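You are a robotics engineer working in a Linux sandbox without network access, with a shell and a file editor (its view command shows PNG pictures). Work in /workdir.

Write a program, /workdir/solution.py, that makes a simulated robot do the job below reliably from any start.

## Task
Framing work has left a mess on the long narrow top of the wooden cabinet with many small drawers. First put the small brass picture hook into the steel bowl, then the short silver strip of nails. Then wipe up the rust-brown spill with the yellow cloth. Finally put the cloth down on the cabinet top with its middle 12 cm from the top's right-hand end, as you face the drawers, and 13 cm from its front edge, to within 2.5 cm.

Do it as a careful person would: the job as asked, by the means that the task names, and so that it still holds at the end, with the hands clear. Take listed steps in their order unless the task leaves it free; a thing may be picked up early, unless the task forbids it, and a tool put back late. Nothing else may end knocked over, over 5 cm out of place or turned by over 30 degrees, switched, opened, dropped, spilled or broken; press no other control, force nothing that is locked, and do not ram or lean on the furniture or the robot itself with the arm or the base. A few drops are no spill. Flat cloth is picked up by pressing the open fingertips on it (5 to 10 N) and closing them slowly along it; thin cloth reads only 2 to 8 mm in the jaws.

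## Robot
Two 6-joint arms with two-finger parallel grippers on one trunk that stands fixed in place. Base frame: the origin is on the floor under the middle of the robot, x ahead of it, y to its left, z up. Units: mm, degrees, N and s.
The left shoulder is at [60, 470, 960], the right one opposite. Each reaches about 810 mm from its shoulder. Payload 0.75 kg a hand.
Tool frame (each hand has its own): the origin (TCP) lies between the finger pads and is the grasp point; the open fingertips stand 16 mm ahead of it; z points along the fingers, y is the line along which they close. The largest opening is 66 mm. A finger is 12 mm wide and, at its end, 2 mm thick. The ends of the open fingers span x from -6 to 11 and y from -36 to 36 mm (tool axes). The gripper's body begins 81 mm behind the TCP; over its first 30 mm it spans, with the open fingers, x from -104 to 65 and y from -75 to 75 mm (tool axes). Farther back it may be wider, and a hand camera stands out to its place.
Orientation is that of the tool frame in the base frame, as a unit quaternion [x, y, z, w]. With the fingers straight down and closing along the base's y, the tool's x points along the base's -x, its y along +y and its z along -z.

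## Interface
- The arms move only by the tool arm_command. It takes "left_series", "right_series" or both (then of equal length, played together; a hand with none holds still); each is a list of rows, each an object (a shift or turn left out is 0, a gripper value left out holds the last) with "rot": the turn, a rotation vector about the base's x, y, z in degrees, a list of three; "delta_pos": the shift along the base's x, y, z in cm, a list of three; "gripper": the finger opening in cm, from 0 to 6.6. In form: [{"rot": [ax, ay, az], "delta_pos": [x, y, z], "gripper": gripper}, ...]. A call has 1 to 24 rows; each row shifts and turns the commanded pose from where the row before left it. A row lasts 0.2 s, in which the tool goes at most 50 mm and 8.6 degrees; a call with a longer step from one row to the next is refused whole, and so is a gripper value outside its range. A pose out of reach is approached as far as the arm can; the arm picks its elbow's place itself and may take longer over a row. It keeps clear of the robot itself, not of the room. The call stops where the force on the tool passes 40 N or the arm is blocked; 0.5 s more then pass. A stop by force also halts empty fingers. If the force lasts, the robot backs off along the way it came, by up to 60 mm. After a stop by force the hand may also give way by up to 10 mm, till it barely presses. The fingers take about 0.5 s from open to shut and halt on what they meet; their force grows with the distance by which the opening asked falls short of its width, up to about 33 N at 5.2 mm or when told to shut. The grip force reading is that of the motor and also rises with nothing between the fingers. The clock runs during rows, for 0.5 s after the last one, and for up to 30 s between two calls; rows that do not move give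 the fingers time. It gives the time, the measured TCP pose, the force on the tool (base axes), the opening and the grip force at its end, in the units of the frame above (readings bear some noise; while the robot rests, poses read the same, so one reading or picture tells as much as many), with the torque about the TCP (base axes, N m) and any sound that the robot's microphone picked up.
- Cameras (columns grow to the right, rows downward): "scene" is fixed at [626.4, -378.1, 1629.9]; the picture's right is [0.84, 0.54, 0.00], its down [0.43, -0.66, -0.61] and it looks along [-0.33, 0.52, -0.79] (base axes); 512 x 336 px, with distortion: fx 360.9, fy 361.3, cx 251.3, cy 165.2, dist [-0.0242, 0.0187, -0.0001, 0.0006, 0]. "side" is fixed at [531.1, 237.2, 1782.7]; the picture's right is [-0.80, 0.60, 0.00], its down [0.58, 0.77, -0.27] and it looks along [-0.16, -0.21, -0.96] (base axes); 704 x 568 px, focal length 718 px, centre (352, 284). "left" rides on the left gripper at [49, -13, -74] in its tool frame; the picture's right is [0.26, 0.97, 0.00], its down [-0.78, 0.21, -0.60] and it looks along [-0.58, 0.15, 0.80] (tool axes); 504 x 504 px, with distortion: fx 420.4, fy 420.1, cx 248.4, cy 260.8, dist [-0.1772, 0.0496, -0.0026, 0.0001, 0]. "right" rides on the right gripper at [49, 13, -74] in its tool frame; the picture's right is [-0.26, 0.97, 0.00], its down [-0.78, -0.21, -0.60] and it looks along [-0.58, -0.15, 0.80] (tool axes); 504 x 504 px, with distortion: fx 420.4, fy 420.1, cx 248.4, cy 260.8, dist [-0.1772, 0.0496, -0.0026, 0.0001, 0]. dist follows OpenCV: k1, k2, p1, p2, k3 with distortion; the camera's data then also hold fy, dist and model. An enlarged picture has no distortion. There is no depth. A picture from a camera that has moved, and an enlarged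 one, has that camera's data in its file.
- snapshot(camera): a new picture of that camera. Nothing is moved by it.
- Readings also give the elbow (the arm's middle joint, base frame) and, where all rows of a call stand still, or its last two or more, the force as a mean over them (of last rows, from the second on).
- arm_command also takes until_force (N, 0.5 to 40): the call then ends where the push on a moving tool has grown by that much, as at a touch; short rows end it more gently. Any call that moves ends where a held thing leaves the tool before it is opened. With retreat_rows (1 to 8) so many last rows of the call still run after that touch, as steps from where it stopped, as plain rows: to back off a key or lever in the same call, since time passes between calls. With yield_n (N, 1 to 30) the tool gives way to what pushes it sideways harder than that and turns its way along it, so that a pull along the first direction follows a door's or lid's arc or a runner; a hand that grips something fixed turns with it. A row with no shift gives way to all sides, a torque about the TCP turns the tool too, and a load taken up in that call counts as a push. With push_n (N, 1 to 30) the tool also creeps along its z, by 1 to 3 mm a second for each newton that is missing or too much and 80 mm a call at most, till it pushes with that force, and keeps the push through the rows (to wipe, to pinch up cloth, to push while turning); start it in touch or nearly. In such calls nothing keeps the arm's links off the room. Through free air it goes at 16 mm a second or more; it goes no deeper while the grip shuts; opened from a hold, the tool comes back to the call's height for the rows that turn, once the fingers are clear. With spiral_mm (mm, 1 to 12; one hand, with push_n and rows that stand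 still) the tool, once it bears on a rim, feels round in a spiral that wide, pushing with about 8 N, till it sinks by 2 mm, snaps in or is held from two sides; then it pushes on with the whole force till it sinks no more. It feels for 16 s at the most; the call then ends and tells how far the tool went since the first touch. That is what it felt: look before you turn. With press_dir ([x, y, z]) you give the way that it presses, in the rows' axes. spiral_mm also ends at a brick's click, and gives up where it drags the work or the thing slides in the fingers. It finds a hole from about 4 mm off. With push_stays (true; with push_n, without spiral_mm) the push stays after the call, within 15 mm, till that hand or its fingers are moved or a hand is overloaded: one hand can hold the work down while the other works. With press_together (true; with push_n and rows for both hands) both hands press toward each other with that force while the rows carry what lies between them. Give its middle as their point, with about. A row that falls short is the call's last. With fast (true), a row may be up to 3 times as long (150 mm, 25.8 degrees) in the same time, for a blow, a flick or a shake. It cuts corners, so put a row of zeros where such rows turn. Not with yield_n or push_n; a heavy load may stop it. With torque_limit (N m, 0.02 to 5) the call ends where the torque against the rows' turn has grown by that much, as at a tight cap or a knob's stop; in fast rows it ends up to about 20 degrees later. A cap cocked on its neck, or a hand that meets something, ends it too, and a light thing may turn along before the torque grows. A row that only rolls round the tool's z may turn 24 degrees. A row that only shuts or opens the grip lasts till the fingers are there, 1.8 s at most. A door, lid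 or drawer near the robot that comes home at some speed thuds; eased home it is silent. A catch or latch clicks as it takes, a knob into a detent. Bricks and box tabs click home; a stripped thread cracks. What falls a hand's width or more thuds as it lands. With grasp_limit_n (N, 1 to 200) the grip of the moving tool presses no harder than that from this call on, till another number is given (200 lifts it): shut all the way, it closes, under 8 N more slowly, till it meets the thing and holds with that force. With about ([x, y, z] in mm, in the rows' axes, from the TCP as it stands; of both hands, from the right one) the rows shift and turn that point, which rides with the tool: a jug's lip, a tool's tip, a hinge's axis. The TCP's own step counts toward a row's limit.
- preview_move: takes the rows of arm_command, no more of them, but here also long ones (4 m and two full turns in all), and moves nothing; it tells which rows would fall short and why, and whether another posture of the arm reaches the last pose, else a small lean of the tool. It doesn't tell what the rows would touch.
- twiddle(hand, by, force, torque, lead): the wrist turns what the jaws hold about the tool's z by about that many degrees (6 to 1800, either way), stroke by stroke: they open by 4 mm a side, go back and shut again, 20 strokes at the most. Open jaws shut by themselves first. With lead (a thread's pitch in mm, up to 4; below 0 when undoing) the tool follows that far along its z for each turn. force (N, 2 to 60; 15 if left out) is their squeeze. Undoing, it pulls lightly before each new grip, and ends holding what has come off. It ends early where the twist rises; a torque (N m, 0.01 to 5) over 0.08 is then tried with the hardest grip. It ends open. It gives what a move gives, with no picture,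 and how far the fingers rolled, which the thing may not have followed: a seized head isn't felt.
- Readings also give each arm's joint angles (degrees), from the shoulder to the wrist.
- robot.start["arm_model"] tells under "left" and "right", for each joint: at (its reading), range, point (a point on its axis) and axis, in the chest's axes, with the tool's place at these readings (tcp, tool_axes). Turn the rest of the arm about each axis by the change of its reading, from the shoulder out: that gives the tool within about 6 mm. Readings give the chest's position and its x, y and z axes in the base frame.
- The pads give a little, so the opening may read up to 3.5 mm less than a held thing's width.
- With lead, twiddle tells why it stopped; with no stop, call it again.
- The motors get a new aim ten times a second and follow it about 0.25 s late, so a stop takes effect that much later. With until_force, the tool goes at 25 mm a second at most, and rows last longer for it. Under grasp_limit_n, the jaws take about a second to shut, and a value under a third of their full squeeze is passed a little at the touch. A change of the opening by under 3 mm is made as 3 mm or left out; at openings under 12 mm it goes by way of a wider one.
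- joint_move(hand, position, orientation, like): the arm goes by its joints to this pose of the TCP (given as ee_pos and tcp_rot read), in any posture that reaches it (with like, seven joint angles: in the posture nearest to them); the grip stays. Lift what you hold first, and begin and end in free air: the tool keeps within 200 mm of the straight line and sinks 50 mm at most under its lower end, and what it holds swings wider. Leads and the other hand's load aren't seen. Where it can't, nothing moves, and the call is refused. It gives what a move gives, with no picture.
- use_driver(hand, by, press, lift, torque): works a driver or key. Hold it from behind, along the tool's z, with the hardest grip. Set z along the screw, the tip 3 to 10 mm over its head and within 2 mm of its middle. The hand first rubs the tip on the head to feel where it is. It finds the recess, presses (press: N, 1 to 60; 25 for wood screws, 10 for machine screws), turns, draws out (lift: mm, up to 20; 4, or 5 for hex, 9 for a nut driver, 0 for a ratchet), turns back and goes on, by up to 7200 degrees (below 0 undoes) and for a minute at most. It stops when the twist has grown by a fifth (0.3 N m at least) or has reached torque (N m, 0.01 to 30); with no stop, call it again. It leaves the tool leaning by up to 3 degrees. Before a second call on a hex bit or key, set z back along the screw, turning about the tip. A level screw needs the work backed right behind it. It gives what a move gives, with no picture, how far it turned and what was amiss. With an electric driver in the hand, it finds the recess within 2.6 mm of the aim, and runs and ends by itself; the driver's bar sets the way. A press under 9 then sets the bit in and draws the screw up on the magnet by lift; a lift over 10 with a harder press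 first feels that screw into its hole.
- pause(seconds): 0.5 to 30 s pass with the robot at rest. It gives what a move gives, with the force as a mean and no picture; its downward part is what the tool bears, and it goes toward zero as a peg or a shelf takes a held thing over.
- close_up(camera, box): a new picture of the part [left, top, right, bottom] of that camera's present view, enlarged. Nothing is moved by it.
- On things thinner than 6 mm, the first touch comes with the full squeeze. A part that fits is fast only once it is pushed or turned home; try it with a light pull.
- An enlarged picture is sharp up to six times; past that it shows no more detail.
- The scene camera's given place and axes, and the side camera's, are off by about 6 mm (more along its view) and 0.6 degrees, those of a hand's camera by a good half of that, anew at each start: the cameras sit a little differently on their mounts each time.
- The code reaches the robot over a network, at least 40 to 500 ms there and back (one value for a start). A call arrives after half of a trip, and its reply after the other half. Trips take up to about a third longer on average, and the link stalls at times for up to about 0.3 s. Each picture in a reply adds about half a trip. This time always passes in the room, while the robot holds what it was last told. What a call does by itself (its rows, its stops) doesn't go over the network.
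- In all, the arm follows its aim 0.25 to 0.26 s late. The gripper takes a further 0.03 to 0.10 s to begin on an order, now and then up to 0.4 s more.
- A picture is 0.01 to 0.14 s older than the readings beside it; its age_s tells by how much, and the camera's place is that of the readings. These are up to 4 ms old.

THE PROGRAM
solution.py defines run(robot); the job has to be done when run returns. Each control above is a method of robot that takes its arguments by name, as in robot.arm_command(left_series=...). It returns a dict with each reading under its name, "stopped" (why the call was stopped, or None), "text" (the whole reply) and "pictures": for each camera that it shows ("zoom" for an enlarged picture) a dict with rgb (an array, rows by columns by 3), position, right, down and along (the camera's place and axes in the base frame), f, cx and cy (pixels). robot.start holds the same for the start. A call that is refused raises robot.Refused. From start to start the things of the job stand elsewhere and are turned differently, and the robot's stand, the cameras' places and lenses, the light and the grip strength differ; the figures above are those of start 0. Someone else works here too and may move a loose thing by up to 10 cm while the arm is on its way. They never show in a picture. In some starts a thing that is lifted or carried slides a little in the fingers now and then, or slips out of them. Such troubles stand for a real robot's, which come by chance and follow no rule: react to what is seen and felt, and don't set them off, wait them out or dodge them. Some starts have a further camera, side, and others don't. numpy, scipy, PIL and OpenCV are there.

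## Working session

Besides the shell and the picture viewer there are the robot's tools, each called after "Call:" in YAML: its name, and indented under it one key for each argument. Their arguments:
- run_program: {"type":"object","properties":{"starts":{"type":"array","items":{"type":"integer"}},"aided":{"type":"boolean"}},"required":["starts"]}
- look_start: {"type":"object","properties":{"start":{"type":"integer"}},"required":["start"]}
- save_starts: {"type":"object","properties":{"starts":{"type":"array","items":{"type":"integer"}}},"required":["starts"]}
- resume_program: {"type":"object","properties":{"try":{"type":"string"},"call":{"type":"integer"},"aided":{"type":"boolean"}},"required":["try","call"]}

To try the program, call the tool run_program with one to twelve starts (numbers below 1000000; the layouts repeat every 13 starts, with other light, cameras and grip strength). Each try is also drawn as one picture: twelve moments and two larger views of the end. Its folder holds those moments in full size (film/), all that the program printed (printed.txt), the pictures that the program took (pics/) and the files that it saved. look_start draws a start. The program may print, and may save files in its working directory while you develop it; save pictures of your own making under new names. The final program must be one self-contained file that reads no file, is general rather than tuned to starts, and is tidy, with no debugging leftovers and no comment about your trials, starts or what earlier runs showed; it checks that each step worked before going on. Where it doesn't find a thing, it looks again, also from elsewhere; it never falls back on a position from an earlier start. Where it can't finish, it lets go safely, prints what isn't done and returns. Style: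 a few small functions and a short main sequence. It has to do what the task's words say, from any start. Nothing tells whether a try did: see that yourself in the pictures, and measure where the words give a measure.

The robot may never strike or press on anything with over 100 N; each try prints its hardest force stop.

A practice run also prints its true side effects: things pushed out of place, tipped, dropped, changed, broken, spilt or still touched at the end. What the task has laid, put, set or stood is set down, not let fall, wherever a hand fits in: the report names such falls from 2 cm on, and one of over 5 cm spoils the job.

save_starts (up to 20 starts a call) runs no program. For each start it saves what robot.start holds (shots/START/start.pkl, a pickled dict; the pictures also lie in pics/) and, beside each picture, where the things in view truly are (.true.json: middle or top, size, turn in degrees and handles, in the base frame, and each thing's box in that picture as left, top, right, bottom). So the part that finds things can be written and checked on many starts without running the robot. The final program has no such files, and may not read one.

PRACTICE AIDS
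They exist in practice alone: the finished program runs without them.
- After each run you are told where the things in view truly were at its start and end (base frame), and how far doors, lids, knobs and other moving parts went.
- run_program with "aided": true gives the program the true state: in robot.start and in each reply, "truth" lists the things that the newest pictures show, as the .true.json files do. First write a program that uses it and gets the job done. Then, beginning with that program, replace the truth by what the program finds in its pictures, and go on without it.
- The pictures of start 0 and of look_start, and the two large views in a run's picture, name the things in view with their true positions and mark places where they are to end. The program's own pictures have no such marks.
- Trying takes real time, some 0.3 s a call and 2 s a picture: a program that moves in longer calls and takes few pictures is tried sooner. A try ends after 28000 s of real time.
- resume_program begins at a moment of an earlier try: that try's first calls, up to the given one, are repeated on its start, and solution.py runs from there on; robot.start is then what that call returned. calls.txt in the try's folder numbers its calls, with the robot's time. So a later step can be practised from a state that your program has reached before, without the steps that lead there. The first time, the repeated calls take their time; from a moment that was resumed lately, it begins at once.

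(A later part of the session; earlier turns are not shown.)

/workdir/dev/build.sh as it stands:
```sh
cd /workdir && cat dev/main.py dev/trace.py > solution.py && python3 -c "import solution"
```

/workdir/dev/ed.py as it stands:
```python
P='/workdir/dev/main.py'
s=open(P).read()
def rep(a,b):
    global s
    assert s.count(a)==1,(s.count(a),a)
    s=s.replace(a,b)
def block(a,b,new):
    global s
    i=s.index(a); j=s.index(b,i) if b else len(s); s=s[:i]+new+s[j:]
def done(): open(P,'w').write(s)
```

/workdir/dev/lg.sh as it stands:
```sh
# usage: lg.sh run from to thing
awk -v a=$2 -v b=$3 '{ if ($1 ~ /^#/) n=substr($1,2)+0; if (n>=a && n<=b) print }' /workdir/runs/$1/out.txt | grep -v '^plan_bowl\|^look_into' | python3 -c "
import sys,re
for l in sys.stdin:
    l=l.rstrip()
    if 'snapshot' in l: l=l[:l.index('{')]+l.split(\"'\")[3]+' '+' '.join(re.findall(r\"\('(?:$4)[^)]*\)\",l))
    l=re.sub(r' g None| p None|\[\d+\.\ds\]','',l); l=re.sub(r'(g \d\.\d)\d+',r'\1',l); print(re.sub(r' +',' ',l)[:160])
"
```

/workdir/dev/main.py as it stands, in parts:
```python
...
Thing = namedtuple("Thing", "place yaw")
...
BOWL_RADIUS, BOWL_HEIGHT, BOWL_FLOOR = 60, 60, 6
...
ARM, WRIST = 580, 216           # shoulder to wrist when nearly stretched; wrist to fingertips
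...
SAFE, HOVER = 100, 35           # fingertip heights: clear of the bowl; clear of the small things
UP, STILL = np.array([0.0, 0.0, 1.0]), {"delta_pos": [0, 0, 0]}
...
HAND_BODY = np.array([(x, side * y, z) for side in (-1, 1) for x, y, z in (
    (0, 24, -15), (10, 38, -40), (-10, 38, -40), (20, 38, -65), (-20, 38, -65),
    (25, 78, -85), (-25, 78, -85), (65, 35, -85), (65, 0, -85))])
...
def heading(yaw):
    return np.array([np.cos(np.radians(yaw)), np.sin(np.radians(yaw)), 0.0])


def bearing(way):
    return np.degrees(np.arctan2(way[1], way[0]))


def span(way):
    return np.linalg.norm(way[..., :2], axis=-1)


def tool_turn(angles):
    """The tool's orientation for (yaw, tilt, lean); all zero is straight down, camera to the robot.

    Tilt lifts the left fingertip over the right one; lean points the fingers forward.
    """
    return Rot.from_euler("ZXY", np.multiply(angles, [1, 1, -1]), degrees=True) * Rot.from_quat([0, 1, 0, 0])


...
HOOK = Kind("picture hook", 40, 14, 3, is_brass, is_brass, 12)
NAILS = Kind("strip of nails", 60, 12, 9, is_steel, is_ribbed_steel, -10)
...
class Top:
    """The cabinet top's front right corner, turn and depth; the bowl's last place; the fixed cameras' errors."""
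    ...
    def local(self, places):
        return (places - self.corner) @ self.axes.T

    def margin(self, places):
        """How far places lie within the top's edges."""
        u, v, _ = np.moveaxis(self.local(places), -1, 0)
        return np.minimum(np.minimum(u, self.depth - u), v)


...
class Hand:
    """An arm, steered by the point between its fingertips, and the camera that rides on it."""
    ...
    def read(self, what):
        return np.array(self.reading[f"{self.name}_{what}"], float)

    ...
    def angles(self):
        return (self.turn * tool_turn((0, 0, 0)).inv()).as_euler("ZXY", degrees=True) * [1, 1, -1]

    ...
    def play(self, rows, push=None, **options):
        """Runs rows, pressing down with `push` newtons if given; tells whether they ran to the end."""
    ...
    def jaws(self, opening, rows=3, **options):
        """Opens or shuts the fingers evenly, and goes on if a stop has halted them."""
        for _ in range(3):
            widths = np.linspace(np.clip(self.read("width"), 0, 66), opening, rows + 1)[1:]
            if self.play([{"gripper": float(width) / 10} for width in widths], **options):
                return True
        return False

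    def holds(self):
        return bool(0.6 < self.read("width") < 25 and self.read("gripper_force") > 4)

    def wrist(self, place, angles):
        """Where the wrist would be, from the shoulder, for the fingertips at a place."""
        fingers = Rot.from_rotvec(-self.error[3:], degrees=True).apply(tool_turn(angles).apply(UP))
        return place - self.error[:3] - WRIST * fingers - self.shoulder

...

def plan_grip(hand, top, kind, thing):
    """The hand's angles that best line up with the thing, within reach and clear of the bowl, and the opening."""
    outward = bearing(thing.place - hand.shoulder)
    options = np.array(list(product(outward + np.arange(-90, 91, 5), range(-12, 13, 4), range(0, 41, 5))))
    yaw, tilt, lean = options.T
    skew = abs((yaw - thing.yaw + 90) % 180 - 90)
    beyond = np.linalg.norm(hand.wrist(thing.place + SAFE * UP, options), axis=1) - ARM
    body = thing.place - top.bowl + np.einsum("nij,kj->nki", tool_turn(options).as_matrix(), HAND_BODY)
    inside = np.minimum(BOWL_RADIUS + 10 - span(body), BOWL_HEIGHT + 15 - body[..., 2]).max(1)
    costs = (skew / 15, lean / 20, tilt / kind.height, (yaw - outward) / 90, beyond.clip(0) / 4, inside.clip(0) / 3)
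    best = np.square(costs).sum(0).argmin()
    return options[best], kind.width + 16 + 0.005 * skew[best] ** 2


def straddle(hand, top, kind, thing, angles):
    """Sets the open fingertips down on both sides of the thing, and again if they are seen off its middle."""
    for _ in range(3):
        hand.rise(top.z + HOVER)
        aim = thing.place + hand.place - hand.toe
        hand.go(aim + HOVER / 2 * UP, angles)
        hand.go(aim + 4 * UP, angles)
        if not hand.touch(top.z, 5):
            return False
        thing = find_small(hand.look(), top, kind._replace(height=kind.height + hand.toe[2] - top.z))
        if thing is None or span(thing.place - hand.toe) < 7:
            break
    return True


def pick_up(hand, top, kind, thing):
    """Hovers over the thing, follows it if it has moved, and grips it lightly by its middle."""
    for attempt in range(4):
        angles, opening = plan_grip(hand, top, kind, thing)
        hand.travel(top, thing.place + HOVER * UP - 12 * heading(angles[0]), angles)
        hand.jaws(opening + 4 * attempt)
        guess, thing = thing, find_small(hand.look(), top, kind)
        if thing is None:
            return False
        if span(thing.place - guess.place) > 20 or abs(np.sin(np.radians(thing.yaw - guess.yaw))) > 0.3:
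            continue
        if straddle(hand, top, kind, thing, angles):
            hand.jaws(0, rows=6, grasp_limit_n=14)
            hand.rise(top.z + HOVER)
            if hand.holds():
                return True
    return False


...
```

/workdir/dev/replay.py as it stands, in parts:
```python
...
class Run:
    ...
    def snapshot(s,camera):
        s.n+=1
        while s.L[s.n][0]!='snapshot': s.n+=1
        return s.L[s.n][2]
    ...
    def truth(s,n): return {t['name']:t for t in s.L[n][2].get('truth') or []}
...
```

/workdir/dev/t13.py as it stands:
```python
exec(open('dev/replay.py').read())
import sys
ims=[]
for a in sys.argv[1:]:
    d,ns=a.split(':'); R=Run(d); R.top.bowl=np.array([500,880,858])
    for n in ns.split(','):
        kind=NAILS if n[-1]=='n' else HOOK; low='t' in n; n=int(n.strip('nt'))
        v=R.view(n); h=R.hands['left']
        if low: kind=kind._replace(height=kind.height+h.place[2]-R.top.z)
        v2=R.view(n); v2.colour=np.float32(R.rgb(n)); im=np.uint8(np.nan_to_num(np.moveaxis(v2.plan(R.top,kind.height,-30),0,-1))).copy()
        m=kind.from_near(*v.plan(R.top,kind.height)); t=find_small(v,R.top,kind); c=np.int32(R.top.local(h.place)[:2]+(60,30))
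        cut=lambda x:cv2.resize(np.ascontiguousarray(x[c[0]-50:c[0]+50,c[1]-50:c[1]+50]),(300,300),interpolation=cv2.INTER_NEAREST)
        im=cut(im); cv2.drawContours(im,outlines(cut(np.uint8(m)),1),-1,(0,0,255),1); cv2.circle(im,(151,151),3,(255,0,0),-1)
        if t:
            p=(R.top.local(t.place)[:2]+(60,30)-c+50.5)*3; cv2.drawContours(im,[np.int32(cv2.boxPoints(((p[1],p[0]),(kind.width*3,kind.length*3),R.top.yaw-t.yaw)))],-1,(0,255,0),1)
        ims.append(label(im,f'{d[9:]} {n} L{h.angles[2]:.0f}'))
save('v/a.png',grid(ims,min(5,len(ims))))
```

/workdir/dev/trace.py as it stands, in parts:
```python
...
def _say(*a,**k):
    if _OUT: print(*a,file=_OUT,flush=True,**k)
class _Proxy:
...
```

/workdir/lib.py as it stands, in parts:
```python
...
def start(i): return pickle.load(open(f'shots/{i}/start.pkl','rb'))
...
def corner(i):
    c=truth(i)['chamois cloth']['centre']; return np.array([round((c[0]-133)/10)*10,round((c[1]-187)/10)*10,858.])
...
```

Call:
run_program:
  starts: [22,24,33,36,40,44]
  aided: true

```text
start 22: the program ran to its end; ended at 160 s after 112 calls; force stops 0; side effects: none; picture: runs/022_start22/film.png
truly, at the start (base frame, mm): picture hook middle [431.0, 102.0, 865.0], turned 17.0 degrees; weighing bowl middle [587.0, 189.0, 888.0], turned 48.0 degrees; nail strip middle [444.0, 34.0, 863.0], turned -59.0 degrees; chamois cloth middle [543.0, -173.0, 859.0], its own corners [[465.0, -90.0, 864.0], [460.0, -246.0, 859.0], [617.0, -254.0, 860.0], [622.0, -96.0, 859.0]], 100% lying open; glaze library top top [540.0, 450.0, 858.0], turned -90.0 degrees; deep cream drawer middle [497.0, -103.0, 780.0], slid to 0.0 (shut 0.0, open 172.0); deep teal drawer middle [497.0, 55.0, 780.0], slid to 0.0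 (shut 0.0, open 172.0); deep black drawer middle [497.0, 213.0, 780.0], slid to 0.0 (shut 0.0, open 172.0); deep grey drawer middle [497.0, -261.0, 780.0], slid to 0.0 (shut 0.0, open 172.0)
truly, at the end (base frame, mm): picture hook middle [592.0, 205.0, 871.0], turned -31.0 degrees; weighing bowl middle [585.0, 198.0, 888.0], turned 44.0 degrees; nail strip middle [584.0, 189.0, 869.0], turned -27.0 degrees; chamois cloth middle [539.0, -236.0, 861.0], its own corners [[456.0, -160.0, 860.0], [461.0, -313.0, 865.0], [615.0, -313.0, 859.0], [613.0, -156.0, 859.0]], 100% lying open; glaze library top top [540.0, 450.0, 858.0], turned -90.0 degrees; deep teal drawer middle [497.0, 55.0, 780.0], slid to 0.0 (shut 0.0, open 172.0); deep black drawer middle [497.0, 213.0, 780.0], slid to 0.0 (shut 0.0, open 172.0); deep grey drawer middle [497.0, -261.0, 780.0], slid to 0.0 (shut 0.0, open 172.0); deep cream drawer middle [497.0, -103.0, 780.0], slid to 0.0 (shut 0.0, open 172.0)
truly, parts that move: deep cream drawer slides from 0 (shut) to 172 (open) mm: 0 at the start, 0 to 0 on the way, 0 at the end; deep teal drawer slides from 0 (shut) to 172 (open) mm: 0 at the start, 0 to 0 on the way, 0 at the end; deep black drawer slides from 0 (shut) to 172 (open) mm: 0 at the start, 0 to 0 on the way, 0 at the end; deep grey drawer slides from 0 (shut) to 172 (open) mm: 0 at the start, 0 to 0 on the way, 0 at the end; mid grey drawer slides from 0 (shut) to 172 (open) mm: 0 at the start, 0 to 0 on the way, 0 at the end; mid cream drawer slides from 0 (shut) to 172 (open) mm: 0 at the start, 0 to 0 on the way, 0 at the end; deep red drawer slides from 0 (shut) to 172 (open) mm: 0 at the start, 0 to 0 on the way, 0 at the end; mid teal drawer slides from 0 (shut) to 172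 (open) mm: 0 at the start, 0 to 0 on the way, 0 at the end
All done.

start 24: the program ran to its end; ended at 181 s after 110 calls; force stops 0; side effects: none; picture: runs/022_start24/film.png
truly, at the start (base frame, mm): picture hook middle [451.0, 78.0, 865.0], turned 65.0 degrees; weighing bowl middle [433.0, 255.0, 888.0], turned -166.0 degrees; nail strip middle [386.0, 107.0, 863.0], turned -125.0 degrees; chamois cloth middle [493.0, -173.0, 859.0], its own corners [[415.0, -90.0, 864.0], [410.0, -246.0, 859.0], [567.0, -254.0, 860.0], [572.0, -96.0, 859.0]], 100% lying open; glaze library top top [490.0, 450.0, 858.0], turned -90.0 degrees; deep cream drawer middle [447.0, -103.0, 780.0], slid to 0.0 (shut 0.0, open 172.0); deep teal drawer middle [447.0, 55.0, 780.0], slid to 0.0 (shut 0.0, open 172.0); deep grey drawer middle [447.0, -261.0, 780.0], slid to 0.0 (shut 0.0, open 172.0); deep black drawer middle [447.0, 213.0, 780.0], slid to 0.0 (shut 0.0, open 172.0)
truly, at the end (base frame, mm): picture hook middle [442.0, 269.0, 871.0], turned 144.0 degrees; weighing bowl middle [426.0, 257.0, 888.0], turned -169.0 degrees; nail strip middle [422.0, 249.0, 869.0], turned -29.0 degrees; chamois cloth middle [489.0, -234.0, 861.0], its own corners [[411.0, -153.0, 863.0], [408.0, -306.0, 867.0], [562.0, -315.0, 859.0], [567.0, -158.0, 859.0]], 100% lying open; glaze library top top [490.0, 450.0, 858.0], turned -90.0 degrees; deep teal drawer middle [447.0, 55.0, 780.0], slid to 0.0 (shut 0.0, open 172.0); deep black drawer middle [447.0, 213.0, 780.0], slid to 0.0 (shut 0.0, open 172.0); deep grey drawer middle [447.0, -261.0, 780.0], slid to 0.0 (shut 0.0, open 172.0); deep cream drawer middle [447.0, -103.0, 780.0], slid to 0.0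 (shut 0.0, open 172.0); deep red drawer middle [447.0, 371.0, 780.0], slid to 0.0 (shut 0.0, open 172.0)
truly, parts that move: deep cream drawer slides from 0 (shut) to 172 (open) mm: 0 at the start, 0 to 0 on the way, 0 at the end; deep teal drawer slides from 0 (shut) to 172 (open) mm: 0 at the start, 0 to 0 on the way, 0 at the end; deep grey drawer slides from 0 (shut) to 172 (open) mm: 0 at the start, 0 to 0 on the way, 0 at the end; deep black drawer slides from 0 (shut) to 172 (open) mm: 0 at the start, 0 to 0 on the way, 0 at the end; mid grey drawer slides from 0 (shut) to 172 (open) mm: 0 at the start, 0 to 0 on the way, 0 at the end; mid cream drawer slides from 0 (shut) to 172 (open) mm: 0 at the start, 0 to 0 on the way, 0 at the end; soft grey drawer slides from 0 (shut) to 172 (open) mm: 0 at the start, 0 to 0 on the way, 0 at the end; mid teal drawer slides from 0 (shut) to 172 (open) mm: 0 at the start, 0 to 0 on the way, 0 at the end
All done.

start 33: the program ran to its end; ended at 184 s after 123 calls; force stops 0; side effects: none; picture: runs/022_start33/film.png
truly, at the start (base frame, mm): picture hook middle [394.0, 68.0, 865.0], turned -129.0 degrees; weighing bowl middle [442.0, 223.0, 888.0], turned -142.0 degrees; nail strip middle [444.0, -68.0, 863.0], turned -5.0 degrees; chamois cloth middle [493.0, -173.0, 859.0], its own corners [[415.0, -90.0, 864.0], [410.0, -246.0, 859.0], [567.0, -254.0, 860.0], [572.0, -96.0, 859.0]], 100% lying open; glaze library top top [490.0, 450.0, 858.0], turned -90.0 degrees; deep cream drawer middle [447.0, -103.0, 780.0], slid to 0.0 (shut 0.0, open 172.0); deep teal drawer middle [447.0, 55.0, 780.0], slid to 0.0 (shut 0.0, open 172.0); deep grey drawer middle [447.0, -261.0, 780.0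], slid to 0.0 (shut 0.0, open 172.0); deep black drawer middle [447.0, 213.0, 780.0], slid to 0.0 (shut 0.0, open 172.0); mid cream drawer middle [447.0, -103.0, 687.0], slid to 0.0 (shut 0.0, open 172.0); mid teal drawer middle [447.0, 55.0, 687.0], slid to 0.0 (shut 0.0, open 172.0)
truly, at the end (base frame, mm): picture hook middle [434.0, 244.0, 871.0], turned -40.0 degrees; weighing bowl middle [432.0, 232.0, 888.0], turned -149.0 degrees; nail strip middle [425.0, 224.0, 869.0], turned -33.0 degrees; chamois cloth middle [487.0, -239.0, 863.0], its own corners [[435.0, -153.0, 861.0], [400.0, -306.0, 859.0], [554.0, -320.0, 859.0], [563.0, -164.0, 859.0]], 95% lying open; glaze library top top [490.0, 450.0, 858.0], turned -90.0 degrees; deep teal drawer middle [447.0, 55.0, 780.0], slid to 0.0 (shut 0.0, open 172.0); deep black drawer middle [447.0, 213.0, 780.0], slid to 0.0 (shut 0.0, open 172.0); deep grey drawer middle [447.0, -261.0, 780.0], slid to 0.0 (shut 0.0, open 172.0); deep cream drawer middle [447.0, -103.0, 780.0], slid to 0.0 (shut 0.0, open 172.0); deep red drawer middle [447.0, 371.0, 780.0], slid to 0.0 (shut 0.0, open 172.0)
truly, parts that move: deep cream drawer slides from 0 (shut) to 172 (open) mm: 0 at the start, 0 to 0 on the way, 0 at the end; deep teal drawer slides from 0 (shut) to 172 (open) mm: 0 at the start, 0 to 0 on the way, 0 at the end; deep grey drawer slides from 0 (shut) to 172 (open) mm: 0 at the start, 0 to 0 on the way, 0 at the end; deep black drawer slides from 0 (shut) to 172 (open) mm: 0 at the start, 0 to 0 on the way, 0 at the end; mid cream drawer slides from 0 (shut) to 172 (open) mm: 0 at the start, 0 to 0 on the way, 0 at the end; mid teal drawer slides from 0 (shut) to 172 (open) mm: 0 at the start, 0 to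 0 on the way, 0 at the end; mid grey drawer slides from 0 (shut) to 172 (open) mm: 0 at the start, 0 to 0 on the way, 0 at the end; soft grey drawer slides from 0 (shut) to 172 (open) mm: 0 at the start, 0 to 0 on the way, 0 at the end
All done.

start 36: the program ran to its end; ended at 153 s after 106 calls; force stops 0; side effects: none; picture: runs/022_start36/film.png
truly, at the start (base frame, mm): picture hook middle [412.0, 87.0, 865.0], turned 5.0 degrees; weighing bowl middle [487.0, 209.0, 888.0], turned -18.0 degrees; nail strip middle [385.0, 16.0, 863.0], turned 99.0 degrees; chamois cloth middle [493.0, -173.0, 859.0], its own corners [[415.0, -90.0, 864.0], [410.0, -246.0, 859.0], [567.0, -254.0, 860.0], [572.0, -97.0, 859.0]], 100% lying open; glaze library top top [490.0, 450.0, 858.0], turned -90.0 degrees; deep cream drawer middle [447.0, -103.0, 780.0], slid to 0.0 (shut 0.0, open 172.0); deep teal drawer middle [447.0, 55.0, 780.0], slid to 0.0 (shut 0.0, open 172.0); deep black drawer middle [447.0, 213.0, 780.0], slid to 0.0 (shut 0.0, open 172.0); deep grey drawer middle [447.0, -261.0, 780.0], slid to 0.0 (shut 0.0, open 172.0)
truly, at the end (base frame, mm): picture hook middle [487.0, 228.0, 871.0], turned -33.0 degrees; weighing bowl middle [486.0, 215.0, 888.0], turned -17.0 degrees; nail strip middle [476.0, 207.0, 869.0], turned 147.0 degrees; chamois cloth middle [490.0, -240.0, 864.0], its own corners [[432.0, -150.0, 862.0], [402.0, -303.0, 859.0], [557.0, -321.0, 859.0], [562.0, -168.0, 882.0]], 94% lying open; glaze library top top [490.0, 450.0, 858.0], turned -90.0 degrees; deep teal drawer middle [447.0, 55.0, 780.0], slid to 0.0 (shut 0.0, open 172.0); deep black drawer middle [447.0, 213.0, 780.0], slid to 0.0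 (shut 0.0, open 172.0); deep grey drawer middle [447.0, -261.0, 780.0], slid to 0.0 (shut 0.0, open 172.0); deep cream drawer middle [447.0, -103.0, 780.0], slid to 0.0 (shut 0.0, open 172.0)
truly, parts that move: deep cream drawer slides from 0 (shut) to 172 (open) mm: 0 at the start, 0 to 0 on the way, 0 at the end; deep teal drawer slides from 0 (shut) to 172 (open) mm: 0 at the start, 0 to 0 on the way, 0 at the end; deep black drawer slides from 0 (shut) to 172 (open) mm: 0 at the start, 0 to 0 on the way, 0 at the end; deep grey drawer slides from 0 (shut) to 172 (open) mm: 0 at the start, 0 to 0 on the way, 0 at the end; mid grey drawer slides from 0 (shut) to 172 (open) mm: 0 at the start, 0 to 0 on the way, 0 at the end; mid cream drawer slides from 0 (shut) to 172 (open) mm: 0 at the start, 0 to 0 on the way, 0 at the end; soft grey drawer slides from 0 (shut) to 172 (open) mm: 0 at the start, 0 to 0 on the way, 0 at the end; deep red drawer slides from 0 (shut) to 172 (open) mm: 0 at the start, 0 to 0 on the way, 0 at the end
All done.

start 40: the program ran to its end; ended at 246 s after 134 calls; force stops 0; side effects: none; picture: runs/022_start40/film.png
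truly, at the start (base frame, mm): picture hook middle [473.0, 122.0, 865.0], turned 140.0 degrees; weighing bowl middle [577.0, 275.0, 888.0], turned 91.0 degrees; nail strip middle [423.0, 54.0, 863.0], turned -111.0 degrees; chamois cloth middle [543.0, -123.0, 859.0], its own corners [[465.0, -40.0, 864.0], [460.0, -196.0, 859.0], [617.0, -204.0, 860.0], [622.0, -47.0, 859.0]], 100% lying open; glaze library top top [540.0, 500.0, 858.0], turned -90.0 degrees; brayer roller middle [540.0, 850.0, 878.0], turned to 0.3 degrees (shut 0.0, open 360.0); deep white drawer middle [497.0, 737.0, 780.0], slid to 0.0 (shut 0.0, open 172.0); narrow ink brayer middle [540.0, 924.0, 870.0], turned -90.0 degrees; deep cream drawer middle [497.0, -53.0, 780.0], slid to 0.0 (shut 0.0, open 172.0); deep brown drawer middle [497.0, 895.0, 780.0], slid to 0.0 (shut 0.0, open 172.0); dipping tongs middle [538.0, 524.0, 862.0], turned -90.0 degrees; dipping tongs leg middle [541.0, 521.0, 862.0], turned to 0.0 degrees (shut 0.0, open 40.0); deep grey drawer middle [497.0, -211.0, 780.0], slid to 0.0 (shut 0.0, open 172.0); deep yellow drawer middle [497.0, 579.0, 780.0], slid to 0.0 (shut 0.0, open 172.0); deep teal drawer middle [497.0, 105.0, 780.0], slid to 0.0 (shut 0.0, open 172.0)
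truly, at the end (base frame, mm): picture hook middle [566.0, 291.0, 871.0], turned 162.0 degrees; weighing bowl middle [567.0, 272.0, 888.0], turned 91.0 degrees; nail strip middle [560.0, 266.0, 869.0], turned -20.0 degrees; chamois cloth middle [544.0, -187.0, 861.0], its own corners [[469.0, -106.0, 862.0], [461.0, -258.0, 859.0], [614.0, -269.0, 859.0], [622.0, -112.0, 861.0]], 99% lying open; glaze library top top [540.0, 500.0, 858.0], turned -90.0 degrees; deep grey drawer middle [497.0, -211.0, 780.0], slid to 0.0 (shut 0.0, open 172.0); deep teal drawer middle [497.0, 105.0, 780.0], slid to 0.0 (shut 0.0, open 172.0); deep cream drawer middle [497.0, -53.0, 780.0], slid to 0.0 (shut 0.0, open 172.0); deep black drawer middle [497.0, 263.0, 780.0], slid to 0.0 (shut 0.0, open 172.0)
truly, parts that move: brayer roller turns from 0 (shut) to 360 (open) degrees: 0.3 at the start, 0.3 to 0.3 on the way, 0.3 at the end; deep white drawer slides from 0 (shut) to 172 (open) mm: 0 at the start, 0 to 0 on the way, 0 at the end; deep cream drawer slides from 0 (shut) to 172 (open) mm: 0 at the start, 0 to 0 on the way, 0 at the end; deep brown drawer slides from 0 (shut) to 172 (open) mm: 0 at the start, 0 to 0 on the way, 0 at the end; dipping tongs leg turns from 0 (shut) to 40 (open) degrees: 0 at the start, 0 to 0 on the way, 0 at the end; deep grey drawer slides from 0 (shut) to 172 (open) mm: 0 at the start, 0 to 0 on the way, 0 at the end; deep yellow drawer slides from 0 (shut) to 172 (open) mm: 0 at the start, 0 to 0 on the way, 0 at the end; deep teal drawer slides from 0 (shut) to 172 (open) mm: 0 at the start, 0 to 0 on the way, 0 at the end
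All done.

start 44: the program ran to its end; ended at 201 s after 116 calls; force stops 0; side effects: none; picture: runs/022_start44/film.png
truly, at the start (base frame, mm): picture hook middle [380.0, 231.0, 865.0], turned 40.0 degrees; weighing bowl middle [533.0, 204.0, 888.0], turned -17.0 degrees; nail strip middle [386.0, -9.0, 863.0], turned 50.0 degrees; chamois cloth middle [493.0, -123.0, 859.0], its own corners [[415.0, -40.0, 864.0], [410.0, -196.0, 859.0], [567.0, -204.0, 860.0], [572.0, -47.0, 859.0]], 100% lying open; glaze library top top [490.0, 500.0, 858.0], turned -90.0 degrees; deep teal drawer middle [447.0, 105.0, 780.0], slid to 0.0 (shut 0.0, open 172.0); deep cream drawer middle [447.0, -53.0, 780.0], slid to 0.0 (shut 0.0, open 172.0); deep grey drawer middle [447.0, -211.0, 780.0], slid to 0.0 (shut 0.0, open 172.0); deep black drawer middle [447.0, 263.0, 780.0], slid to 0.0 (shut 0.0, open 172.0)
truly, at the end (base frame, mm): picture hook middle [542.0, 218.0, 871.0], turned -27.0 degrees; weighing bowl middle [536.0, 210.0, 888.0], turned -17.0 degrees; nail strip middle [544.0, 198.0, 869.0], turned 152.0 degrees; chamois cloth middle [491.0, -186.0, 862.0], its own corners [[409.0, -117.0, 861.0], [412.0, -259.0, 866.0], [565.0, -263.0, 859.0], [565.0, -106.0, 859.0]], 97% lying open; glaze library top top [490.0, 500.0, 858.0], turned -90.0 degrees; deep teal drawer middle [447.0, 105.0, 780.0], slid to 0.0 (shut 0.0, open 172.0); deep black drawer middle [447.0, 263.0, 780.0], slid to 0.0 (shut 0.0, open 172.0); deep grey drawer middle [447.0, -211.0, 780.0], slid to 0.0 (shut 0.0, open 172.0); deep cream drawer middle [447.0, -53.0, 780.0], slid to 0.0 (shut 0.0, open 172.0); mid teal drawer middle [447.0, 105.0, 687.0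], slid to 0.0 (shut 0.0, open 172.0)
truly, parts that move: deep teal drawer slides from 0 (shut) to 172 (open) mm: 0 at the start, 0 to 0 on the way, 0 at the end; deep cream drawer slides from 0 (shut) to 172 (open) mm: 0 at the start, 0 to 0 on the way, 0 at the end; deep grey drawer slides from 0 (shut) to 172 (open) mm: 0 at the start, 0 to 0 on the way, 0 at the end; deep black drawer slides from 0 (shut) to 172 (open) mm: 0 at the start, 0 to 0 on the way, 0 at the end; mid grey drawer slides from 0 (shut) to 172 (open) mm: 0 at the start, 0 to 0 on the way, 0 at the end; mid cream drawer slides from 0 (shut) to 172 (open) mm: 0 at the start, 0 to 0 on the way, 0 at the end; mid teal drawer slides from 0 (shut) to 172 (open) mm: 0 at the start, 0 to 0 on the way, 0 at the end; mid black drawer slides from 0 (shut) to 172 (open) mm: 0 at the start, 0 to 0 on the way, 0 at the end
All done.
```

```bash
cd /workdir && python3 - <<'EOF'
import pickle,glob
for d in ['018_start20','018_start25','018_start30','022_start40','022_start33']:
    L=pickle.load(open(f'runs/{d}/log.pkl','rb'))
    print(d,[(n,r['right_width'],r['right_gripper_force']) for n,(k,kw,r) in enumerate(L) if n>20 and 'right_series' in kw and r['right_width']<25][:12])
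EOF
python3 dev/sm.py 022 | sed 's/#[0-9]* cham \[[^]]*\]//g' | sed 's/  */ /g' | cut -c1-190 | grep top
cat > dev/st.py <<'EOF'
import re,sys,glob,numpy as np
np.set_printoptions(precision=0,suppress=True,linewidth=220)
for d in sorted(glob.glob(f'/workdir/runs/{sys.argv[1]}_start*')):
    txt=open(d+'/out.txt').read(); s=d[19:]
    for m in re.finditer(r'p 5 -> \[(.*?)\] \[(.*?)\].*\n.*snapshot.*\n(\S+) find_small \(View, (\w).*=> (None|\(\[(.*?)\])',txt):
        p,a=np.array(m[1].split(),float),np.array(m[2].split(),float); h=np.array([np.cos(np.radians(a[0])),np.sin(np.radians(a[0]))])
        toe=p[:2]-h*np.clip(a[2]/3,0,7)*np.cos(np.radians(a[2]))
        e=np.array(m[6].split(),float)[:2]-toe if m[6] else np.full(2,np.nan)
        s+=f' | {m[4]} L{a[2]:.0f} {m[3]} {np.array([e@h,e@[-h[1],h[0]]])}'
    print(s)
EOF
python3 dev/st.py 022
```

```text
018_start20 [(102, 4.0, 5.0), (103, 4.0, 5.2), (104, 3.6, 3.9), (105, 4.0, 4.2), (107, 3.6, 4.9), (108, 3.6, 4.0)]
018_start25 [(106, 3.6, 4.9), (107, 3.5, 5.1), (108, 3.5, 4.4), (109, 3.4, 4.2), (111, 3.4, 4.4), (112, 3.4, 4.6)]
018_start30 [(98, 4.9, 5.7), (99, 4.6, 4.8), (100, 4.8, 5.2), (101, 4.7, 4.8), (103, 4.7, 4.1), (104, 4.7, 5.0)]
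022_start40 [(123, 2.3, 32.6), (124, 2.3, 33.5), (125, 2.3, 33.3), (126, 2.3, 32.6), (128, 2.3, 33.6), (129, 2.3, 32.8)]
022_start33 [(112, 3.6, 5.7), (113, 3.5, 5.1), (114, 3.5, 5.0), (115, 3.5, 5.9), (117, 3.5, 5.3), (118, 3.5, 5.0)]
22(9) top[-0. -4. -1.] 0.1 261.0 stops 0 |B .38 .55 .44 .54 .45 |H .85 .90 .89 |N .89 .68 .70 .78 |in .83 .75 |pinch 1 wipes 1 cloth [-0. 6.]
24(11) top[2. 2. 5.] 0.3 254.5 stops 0 |B .38 .60 .82 .55 .81 |H .89 .76 .89 |N .83 .57 .75 |in .75 .81 |pinch 1 wipes 1 cloth [-3. 6.]
33(7) top[-3. 7. -3.] -0.7 263.5 stops 0 |B .74 .57 .80 .54 .80 |H .87 .89 .80 |N .00x .00x .42 .10x .90 .67 .61 |in .85 .73 |pinch 1 wipes 1 cloth [ 4. -8.]
36(10) top[ 1. 5. -5.] 0.0 263.8 stops 0 |B .72 .58 .76 .59 .79 |H .87 .85 .74 |N .88 .89 .80 |in .86 .77 |pinch 1 wipes 1 cloth [ 7. -4.]
40(1) top[3. 0. 6.] 0.8 258.1 stops 0 |B .17x .39 .50 .53 .48 .55 |H .78 .78 .86 |N .84 .57 .79 .79 .74 .82 |in .70 .85 |pinch 1 wipes 1 cloth [4. 5.]
44(5) top[-3. -1. -8.] -0.9 259.0 stops 0 |B .32 .46 .43 .45 .45 |H .86 .84 .77 |N .92 .75 .48 .49 .46 |in .84 .76 |pinch 1 wipes 1 cloth [ 5. -1.]
tart22 | p L0 0.89 [-2. -1.] | s L15 0.70 [-8. -3.] | s L17 0.78 [-1. -1.]
tart24 | p L20 0.89 [ 7. -1.] | s L0 0.75 [ 3. -2.]
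tart33 | p L-0 0.80 [ 2. -5.] | s L30 0.61 [-3.  3.]
tart36 | p L0 0.74 [-3. -0.] | s L5 0.80 [-4.  0.]
tart40 | p L11 0.86 [0. 2.] | s L16 0.79 [ 9. -1.] | s L16 0.79 [-1. -1.] | s L10 0.82 [ 4. -3.]
tart44 | p L-0 0.77 [-7. -0.] | s L5 0.48 [-10.  -4.] | s L6 0.49 [-12.  -2.] | s L5 0.46 [ 1. -2.]
```

```bash
cd /workdir && grep -B1 'find_small (View, str' runs/022_start44/out.txt runs/022_start40/out.txt runs/022_start22/out.txt | grep -o 'start[0-9]*/out.txt-  #[0-9]* snap' | sed 's/.out.txt-  / /' | paste -s; sh dev/lg.sh 022_start40 69 80 nail | cut -c1-130
```

```text
start44 #53 snap	start44 #57 snap	start44 #61 snap	start44 #66 snap	start44 #72 snap	start40 #57 snap	start40 #61 snap	start40 #66 snap	start40 #74 snap	start40 #82 snap	start40 #87 snap	start22 #51 snap	start22 #55 snap	start22 #59 snap	start22 #65 snap
 #69 t100.7 l n1 d [ 0.7 -9.7 -18. ] -> [424.7 57.2 893.4] [-103. 4.5 15.4] F [ 14 -13 1] w 29.0
 #70 t101.6 l n1 d [ -1.9 -0.4 -24.1] -> [424.9 55.3 884.3] [-102.7 5.4 15.6] F [ 4 -2 4] w 29.0
 #71 t103.9 l n8 d [0 0 0] p 5 -> [424.1 55.6 860.7] [-102.7 5.5 15.8] F [ 4 -2 5] w 29.0
 #72 t106.2 l n8 d [0 0 0] p 5 -> [424.2 54.4 849.6] [-102.5 5.8 15.9] F [0 1 8] w 29.0
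 #73 t108.5 l n8 d [0 0 0] p 5 -> [424.1 54.4 849.5] [-102.5 5.8 15.9] F [ 4 -4 10] w 29.0
 #74 snapshot left ('nail ', [423.0, 54.0, 863.0], -111.0, 0)
0.79 find_small (View, strip) => ([424.8 60.4 864.1], 70.76) 
straddle (left, strip, ([426.7 70.4 864.1], 70.76), [-103.1 4. 15. ]) => True 
 #75 t140.5 l n6 d [0 0 0] g 0.0 -> [423.5 54.3 849.7] [-102.9 6. 16.1] F [-1 1 8] w 27.7
 #76 t142.2 l n2 d [ 0. 0. 49.4] -> [419.3 57.9 873. ] [-103.5 3.5 14.6] F [ 0 -2 -6] w 1.3
 #77 t143.1 l n1 d [ 0. 0. 26.1] -> [420.1 56.3 897.4] [-103.7 3.7 14.7] F [-1 0 -7] w 0.0
plan_grip (left, strip, ([426.7 70.4 864.1], 70.76)) => ([-107.5 4. 10. ], 28.02) 
 #78 t144.5 l n3 d [ 0. 0. 66.7] -> [422.5 52.8 963.2] [-103.7 3.7 14.8] F [-2 0 -8] w 0.0
 #79 t145.6 l n2 d [ 7.5 27.7 1.2] -> [431.8 78.7 969.2] [-107. 4.4 10.3] F [ 19 -20 4] w 0.0
 #80 t146.9 l n3 d [ -1.4 3. -70.1] -> [427.3 85.7 905.6] [-107.6 4.2 10. ] F [ 13 -13 2] w 0.0
```

```bash
cd /workdir && sed -i 's/kind.height+h.place\[2\]-R.top.z/kind.height+h.toe[2]-R.top.z/' dev/t13.py && python3 dev/t13.py 022_start44:57n,61nt,66nt,72nt 022_start22:59nt 022_start40:61n,66nt,74nt 022_start24:57n 2>&1 | tail -1;  python3 dev/t13.py 022_start44:57n,61nt,66nt,72nt 022_start22:59nt 022_start40:61n,66nt,74nt && echo ok
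```

```text
KeyError: 'camera'
ok
```

View /workdir/v/a.png

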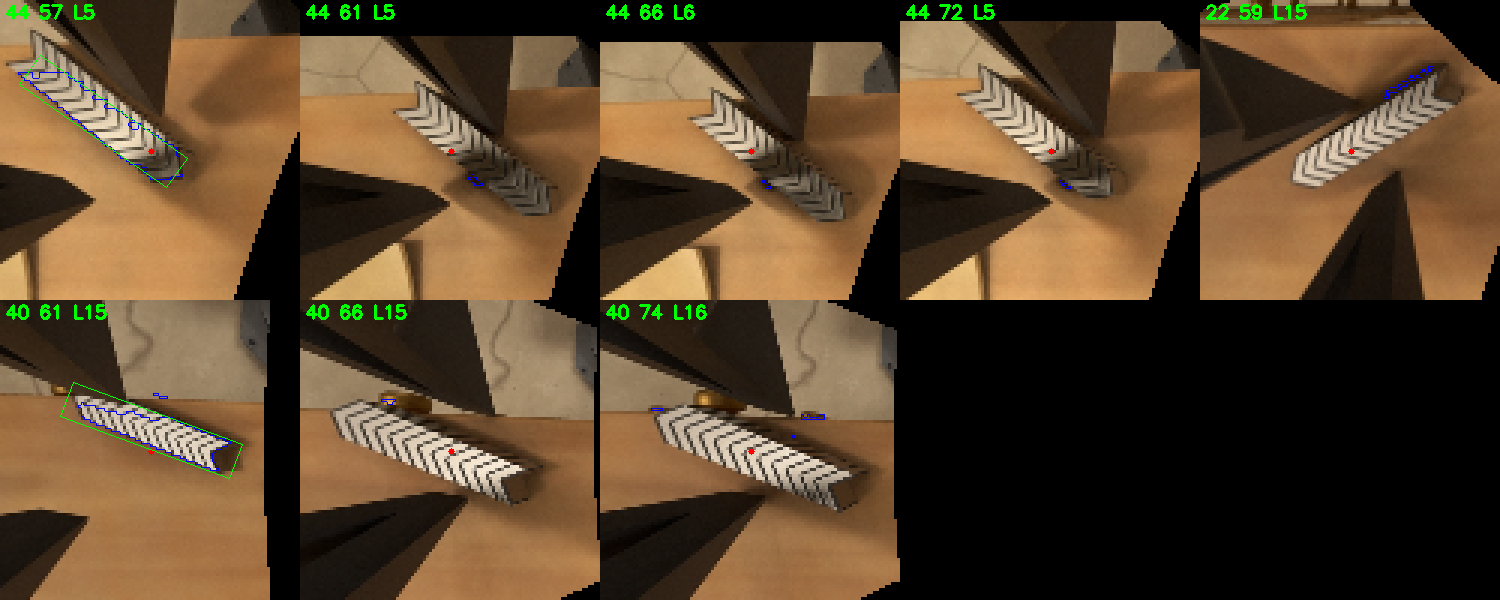

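```bash
cd /workdir && for d in 010_start1 012_start1 018_start27 022_start40 018_start31 022_start44 018_start23; do echo -n "$d: "; grep -B6 'l n6 d \[0 0 0\] g 0.0' runs/$d/out.txt | grep 'g 0.0' | sed 's/.*#\([0-9]*\).*-> /#\1 /; s/  */ /g; s/F \[[^]]*\]//' | paste -s; done; sh dev/lg.sh 022_start40 85 90 nail | cut -c1-120
```

```text
010_start1: #48 [498. 67.6 853.6] [-32.7 25.2 -0.3]  w 13.3 	#87 [429.6 70.5 853.6] [-102.8 15.3 4.2]  w 10.8 
012_start1: #36 [468.3 130. 855.4] [-39.5 10.5 0. ]  w 13.0 	#63 [428. 69.1 853.9] [-102.5 15.1 4.1]  w 10.8 
018_start27: #38 [466.7 126.7 852.8] [-39.7 -0.4 10.5]  w 12.9 	#65 [426.6 69.4 851.4] [-102.6 3.9 14.9]  w 10.8 
022_start40: #39 [472.5 122.2 853.5] [-39.9 0. 11.2]  w 13.2 	#75 [423.5 54.3 849.7] [-102.9 6. 16.1]  w 27.7 	#88 [425. 61.9 852.3] [-107.1 4.8 10.7]  w 11.2 
018_start31: #34 [389.7 227. 869.4] [37.8 -0.6 0.2]  w 13.0 	#59 [385.1 -21.2 873.6] [-126.2 4.8 10. ]  w 11.0 
022_start44: #35 [396.4 232.7 865. ] [38.6 -0.9 0.2]  w 13.2 	#73 [390.7 -15.8 869. ] [-125.8 5. 5.8]  w 11.2 
018_start23: #35 [420. 90.7 858. ] [ 3.6 -0.8 0.4]  w 13.0 	#57 [413.2 159. 857.5] [-32.1 -0. 20.8]  w 13.0 	#84 [393.2 17.4 859.1] [-78.6 0.7 5.7]  w 10.8 
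 #85 t154.1 l n8 d [0 0 0] p 5 -> [427.1 63. 853. ] [-106.9 4.9 10.3] F [ 9 -8 13] w 32.3
 #86 t156.4 l n8 d [0 0 0] p 5 -> [427. 63. 853.] [-106.9 4.9 10.3] F [ 4 -1 10] w 32.3
 #87 snapshot left ('nail ', [422.0, 55.0, 863.0], -110.0, 0)
0.82 find_small (View, strip) => ([423.8 63.4 864.1], 70.76) 
straddle (left, strip, ([423.7 68.4 864.1], 70.76), [-107.5 4. 10. ]) => True 
 #88 t160.3 l n6 d [0 0 0] g 0.0 -> [425. 61.9 852.3] [-107.1 4.8 10.7] F [-3 3 7] w 11.2
 #89 t161.5 l n2 d [ 0. 0. 46.8] -> [420.8 65.2 869.8] [-107.6 2.4 9.4] F [-1 1 -8] w 11.2
 #90 t162.4 l n1 d [ 0. 0. 29.3] -> [423. 62.3 898.5] [-107.4 2.4 9.4] F [ 0 0 -7] w 11.2
pick_up (left, strip, ([429.9 58.5 864.1], 70.76)) => True 
```

```bash
cd /workdir && cat > /tmp/e.py <<'EOF'
exec(open('/workdir/dev/ed.py').read())
rep('''        return bool(0.6 < self.read("width") < 25 and self.read("gripper_force") > 4)''','''        return bool(0.6 < self.read("width") < 25)''')
rep('''            hand.jaws(0, rows=6, grasp_limit_n=14)
''','''            hand.jaws(0, rows=6, grasp_limit_n=200)
            hand.play([STILL], grasp_limit_n=12)        # a hard grip may squeeze the thing out
''')
rep('''        if thing is None or span(thing.place - hand.toe) < 7:
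            break
''','''        axes = np.array([heading(angles[0]), heading(angles[0] + 90)])
        if thing is None or (abs(axes @ (thing.place - hand.toe)) < (kind.length / 5, 7)).all():
            break
''')
block('def plan_grip(','def straddle(','''def plan_grip(hand, top, kind, thing):
    """The opening, and the angles that best line the hand up with the thing.

    They keep it within reach and clear of the bowl, with no fingertip dipping over the top's edge.
    """
    outward = bearing(thing.place - hand.shoulder)
    options = np.array(list(product(outward + np.arange(-90, 91, 5), range(-12, 13, 4), range(0, 41, 5))))
    (yaw, tilt, lean), turns = options.T, tool_turn(options).as_matrix()
    skew = abs((yaw - thing.yaw + 90) % 180 - 90)
    beyond = np.linalg.norm(hand.wrist(thing.place + SAFE * UP, options), axis=1) - ARM
    body = thing.place - top.bowl + np.einsum("nij,kj->nki", turns, HAND_BODY)
    inside = np.minimum(BOWL_RADIUS + 10 - span(body), BOWL_HEIGHT + 15 - body[..., 2]).max(1)
    tips = thing.place + np.einsum("nij,kj->nki", turns, [(0, -15, 0), (0, 15, 0)])
    dip = np.where(top.margin(tips) < 8, top.z + 1.5 - tips[..., 2], 0).max(1)
    costs = (skew / 15, lean / 20, tilt / kind.height, (yaw - outward) / 90,
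             beyond.clip(0) / 4, inside.clip(0) / 3, dip.clip(0))
    best = np.square(costs).sum(0).argmin()
    return kind.width + 16 + 0.005 * skew[best] ** 2, options[best]


''')
rep('angles, opening = plan_grip','opening, angles = plan_grip')
done()
EOF
python3 /tmp/e.py && sh dev/build.sh && cat > /tmp/t.py <<'EOF'
exec(open('/workdir/dev/replay.py').read())
class R: start=None
h=Hand(R,'left')
for i in range(13):
    T=truth(i); top=Top(*corner(i),0,260); top.bowl=np.r_[T['weighing bowl']['centre'][:2],858]; s=f'{i} '
    for k,n in((HOOK,'picture hook'),(NAILS,'nail strip')):
        t=Thing(np.r_[T[n]['centre'][:2],858],T[n]['yaw']); o,a=plan_grip(h,top,k,t); s+=f'| u{top.local(t.place)[0]:.0f} skew {(a[0]-t.yaw+90)%180-90:.0f} {a.round()} '
    print(s)
EOF
python3 /tmp/t.py
```

```text
0 | u26 skew 4 [-127.    0.    0.] | u81 skew 4 [-98.   0.   0.] 
1 | u63 skew -0 [-40.   0.   0.] | u13 skew 2 [-109.   -4.   15.] 
2 | u57 skew -3 [-5.  0.  0.] | u100 skew -9 [-9. -4. 20.] 
3 | u55 skew -1 [-1.  0.  0.] | u71 skew -0 [-57.   0.  25.] 
4 | u75 skew -0 [-31.   0.   5.] | u43 skew -2 [22. -8.  5.] 
5 | u20 skew -2 [38.  0.  0.] | u26 skew 4 [-126.    8.   10.] 
6 | u17 skew 0 [27.  0.  0.] | u42 skew -7 [-29.  -4.  35.] 
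7 | u34 skew 4 [-125.    0.    0.] | u84 skew -9 [-14.  -8.  35.] 
8 | u100 skew 2 [-78.   0.   0.] | u46 skew 2 [-53.   0.  15.] 
9 | u21 skew -2 [15.  0.  0.] | u34 skew 0 [-59.   4.  10.] 
10 | u52 skew -2 [3. 0. 0.] | u25 skew 2 [-79.   0.  10.] 
11 | u91 skew 5 [-110.    0.   10.] | u26 skew 2 [-123.    0.    0.] 
12 | u65 skew -0 [-34.   0.  25.] | u40 skew 0 [17. -4.  5.] 
```

```bash
cd /workdir && cat > dev/inj.py <<'EOF'

# ======== injected troubles (development only) ========
_pi=_Proxy.__init__
def _pinit(s,robot):
    _pi(s,robot); s.start=dict(robot.start); s.start['pictures']={k:v for k,v in robot.start['pictures'].items() if k!='side'}
    _N[:]=[0,0,int(abs(robot.start['left_ee_pos'][0]*10))%4]; _say('MODE',_N[2])
_Proxy.__init__=_pinit
_N=[0,0,0]; _fc=find_cloth; _sl=slide
def find_cloth(view,top):
    r=_fc(view,top)
    if r is not None:
        _N[0]+=1
        if _N[0]==1 and _N[2]%2: r=r+np.array([15,60 if _N[2]==1 else -60,0])
    return r
def slide(hand,top,places):
    _N[1]+=1
    if _N[1]==1 and _N[2]%2==0: _sl(hand,top,places[:1+_N[2]//2]); return False
    return _sl(hand,top,places)
EOF
cat dev/main.py dev/trace.py dev/inj.py > solution.py; python3 -c "import solution"; python3 - <<'EOF'
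import pickle,glob
for d in sorted(glob.glob('/workdir/runs/018*')+glob.glob('/workdir/runs/022*')):
    r=pickle.load(open(d+'/log.pkl','rb'))[0][2]; print(d[-2:],int(abs(r['left_ee_pos'][0]*10))%4,'side' in r['pictures'],end='; ')
EOF
```

```text
20 1 True; 21 0 True; 22 2 True; 23 1 True; 24 1 True; 25 0 True; 26 3 True; 27 2 True; 28 2 True; 29 3 True; 30 1 True; 31 1 True; 22 2 True; 24 1 True; 33 0 True; 36 2 True; 40 3 True; 44 1 True; 
```

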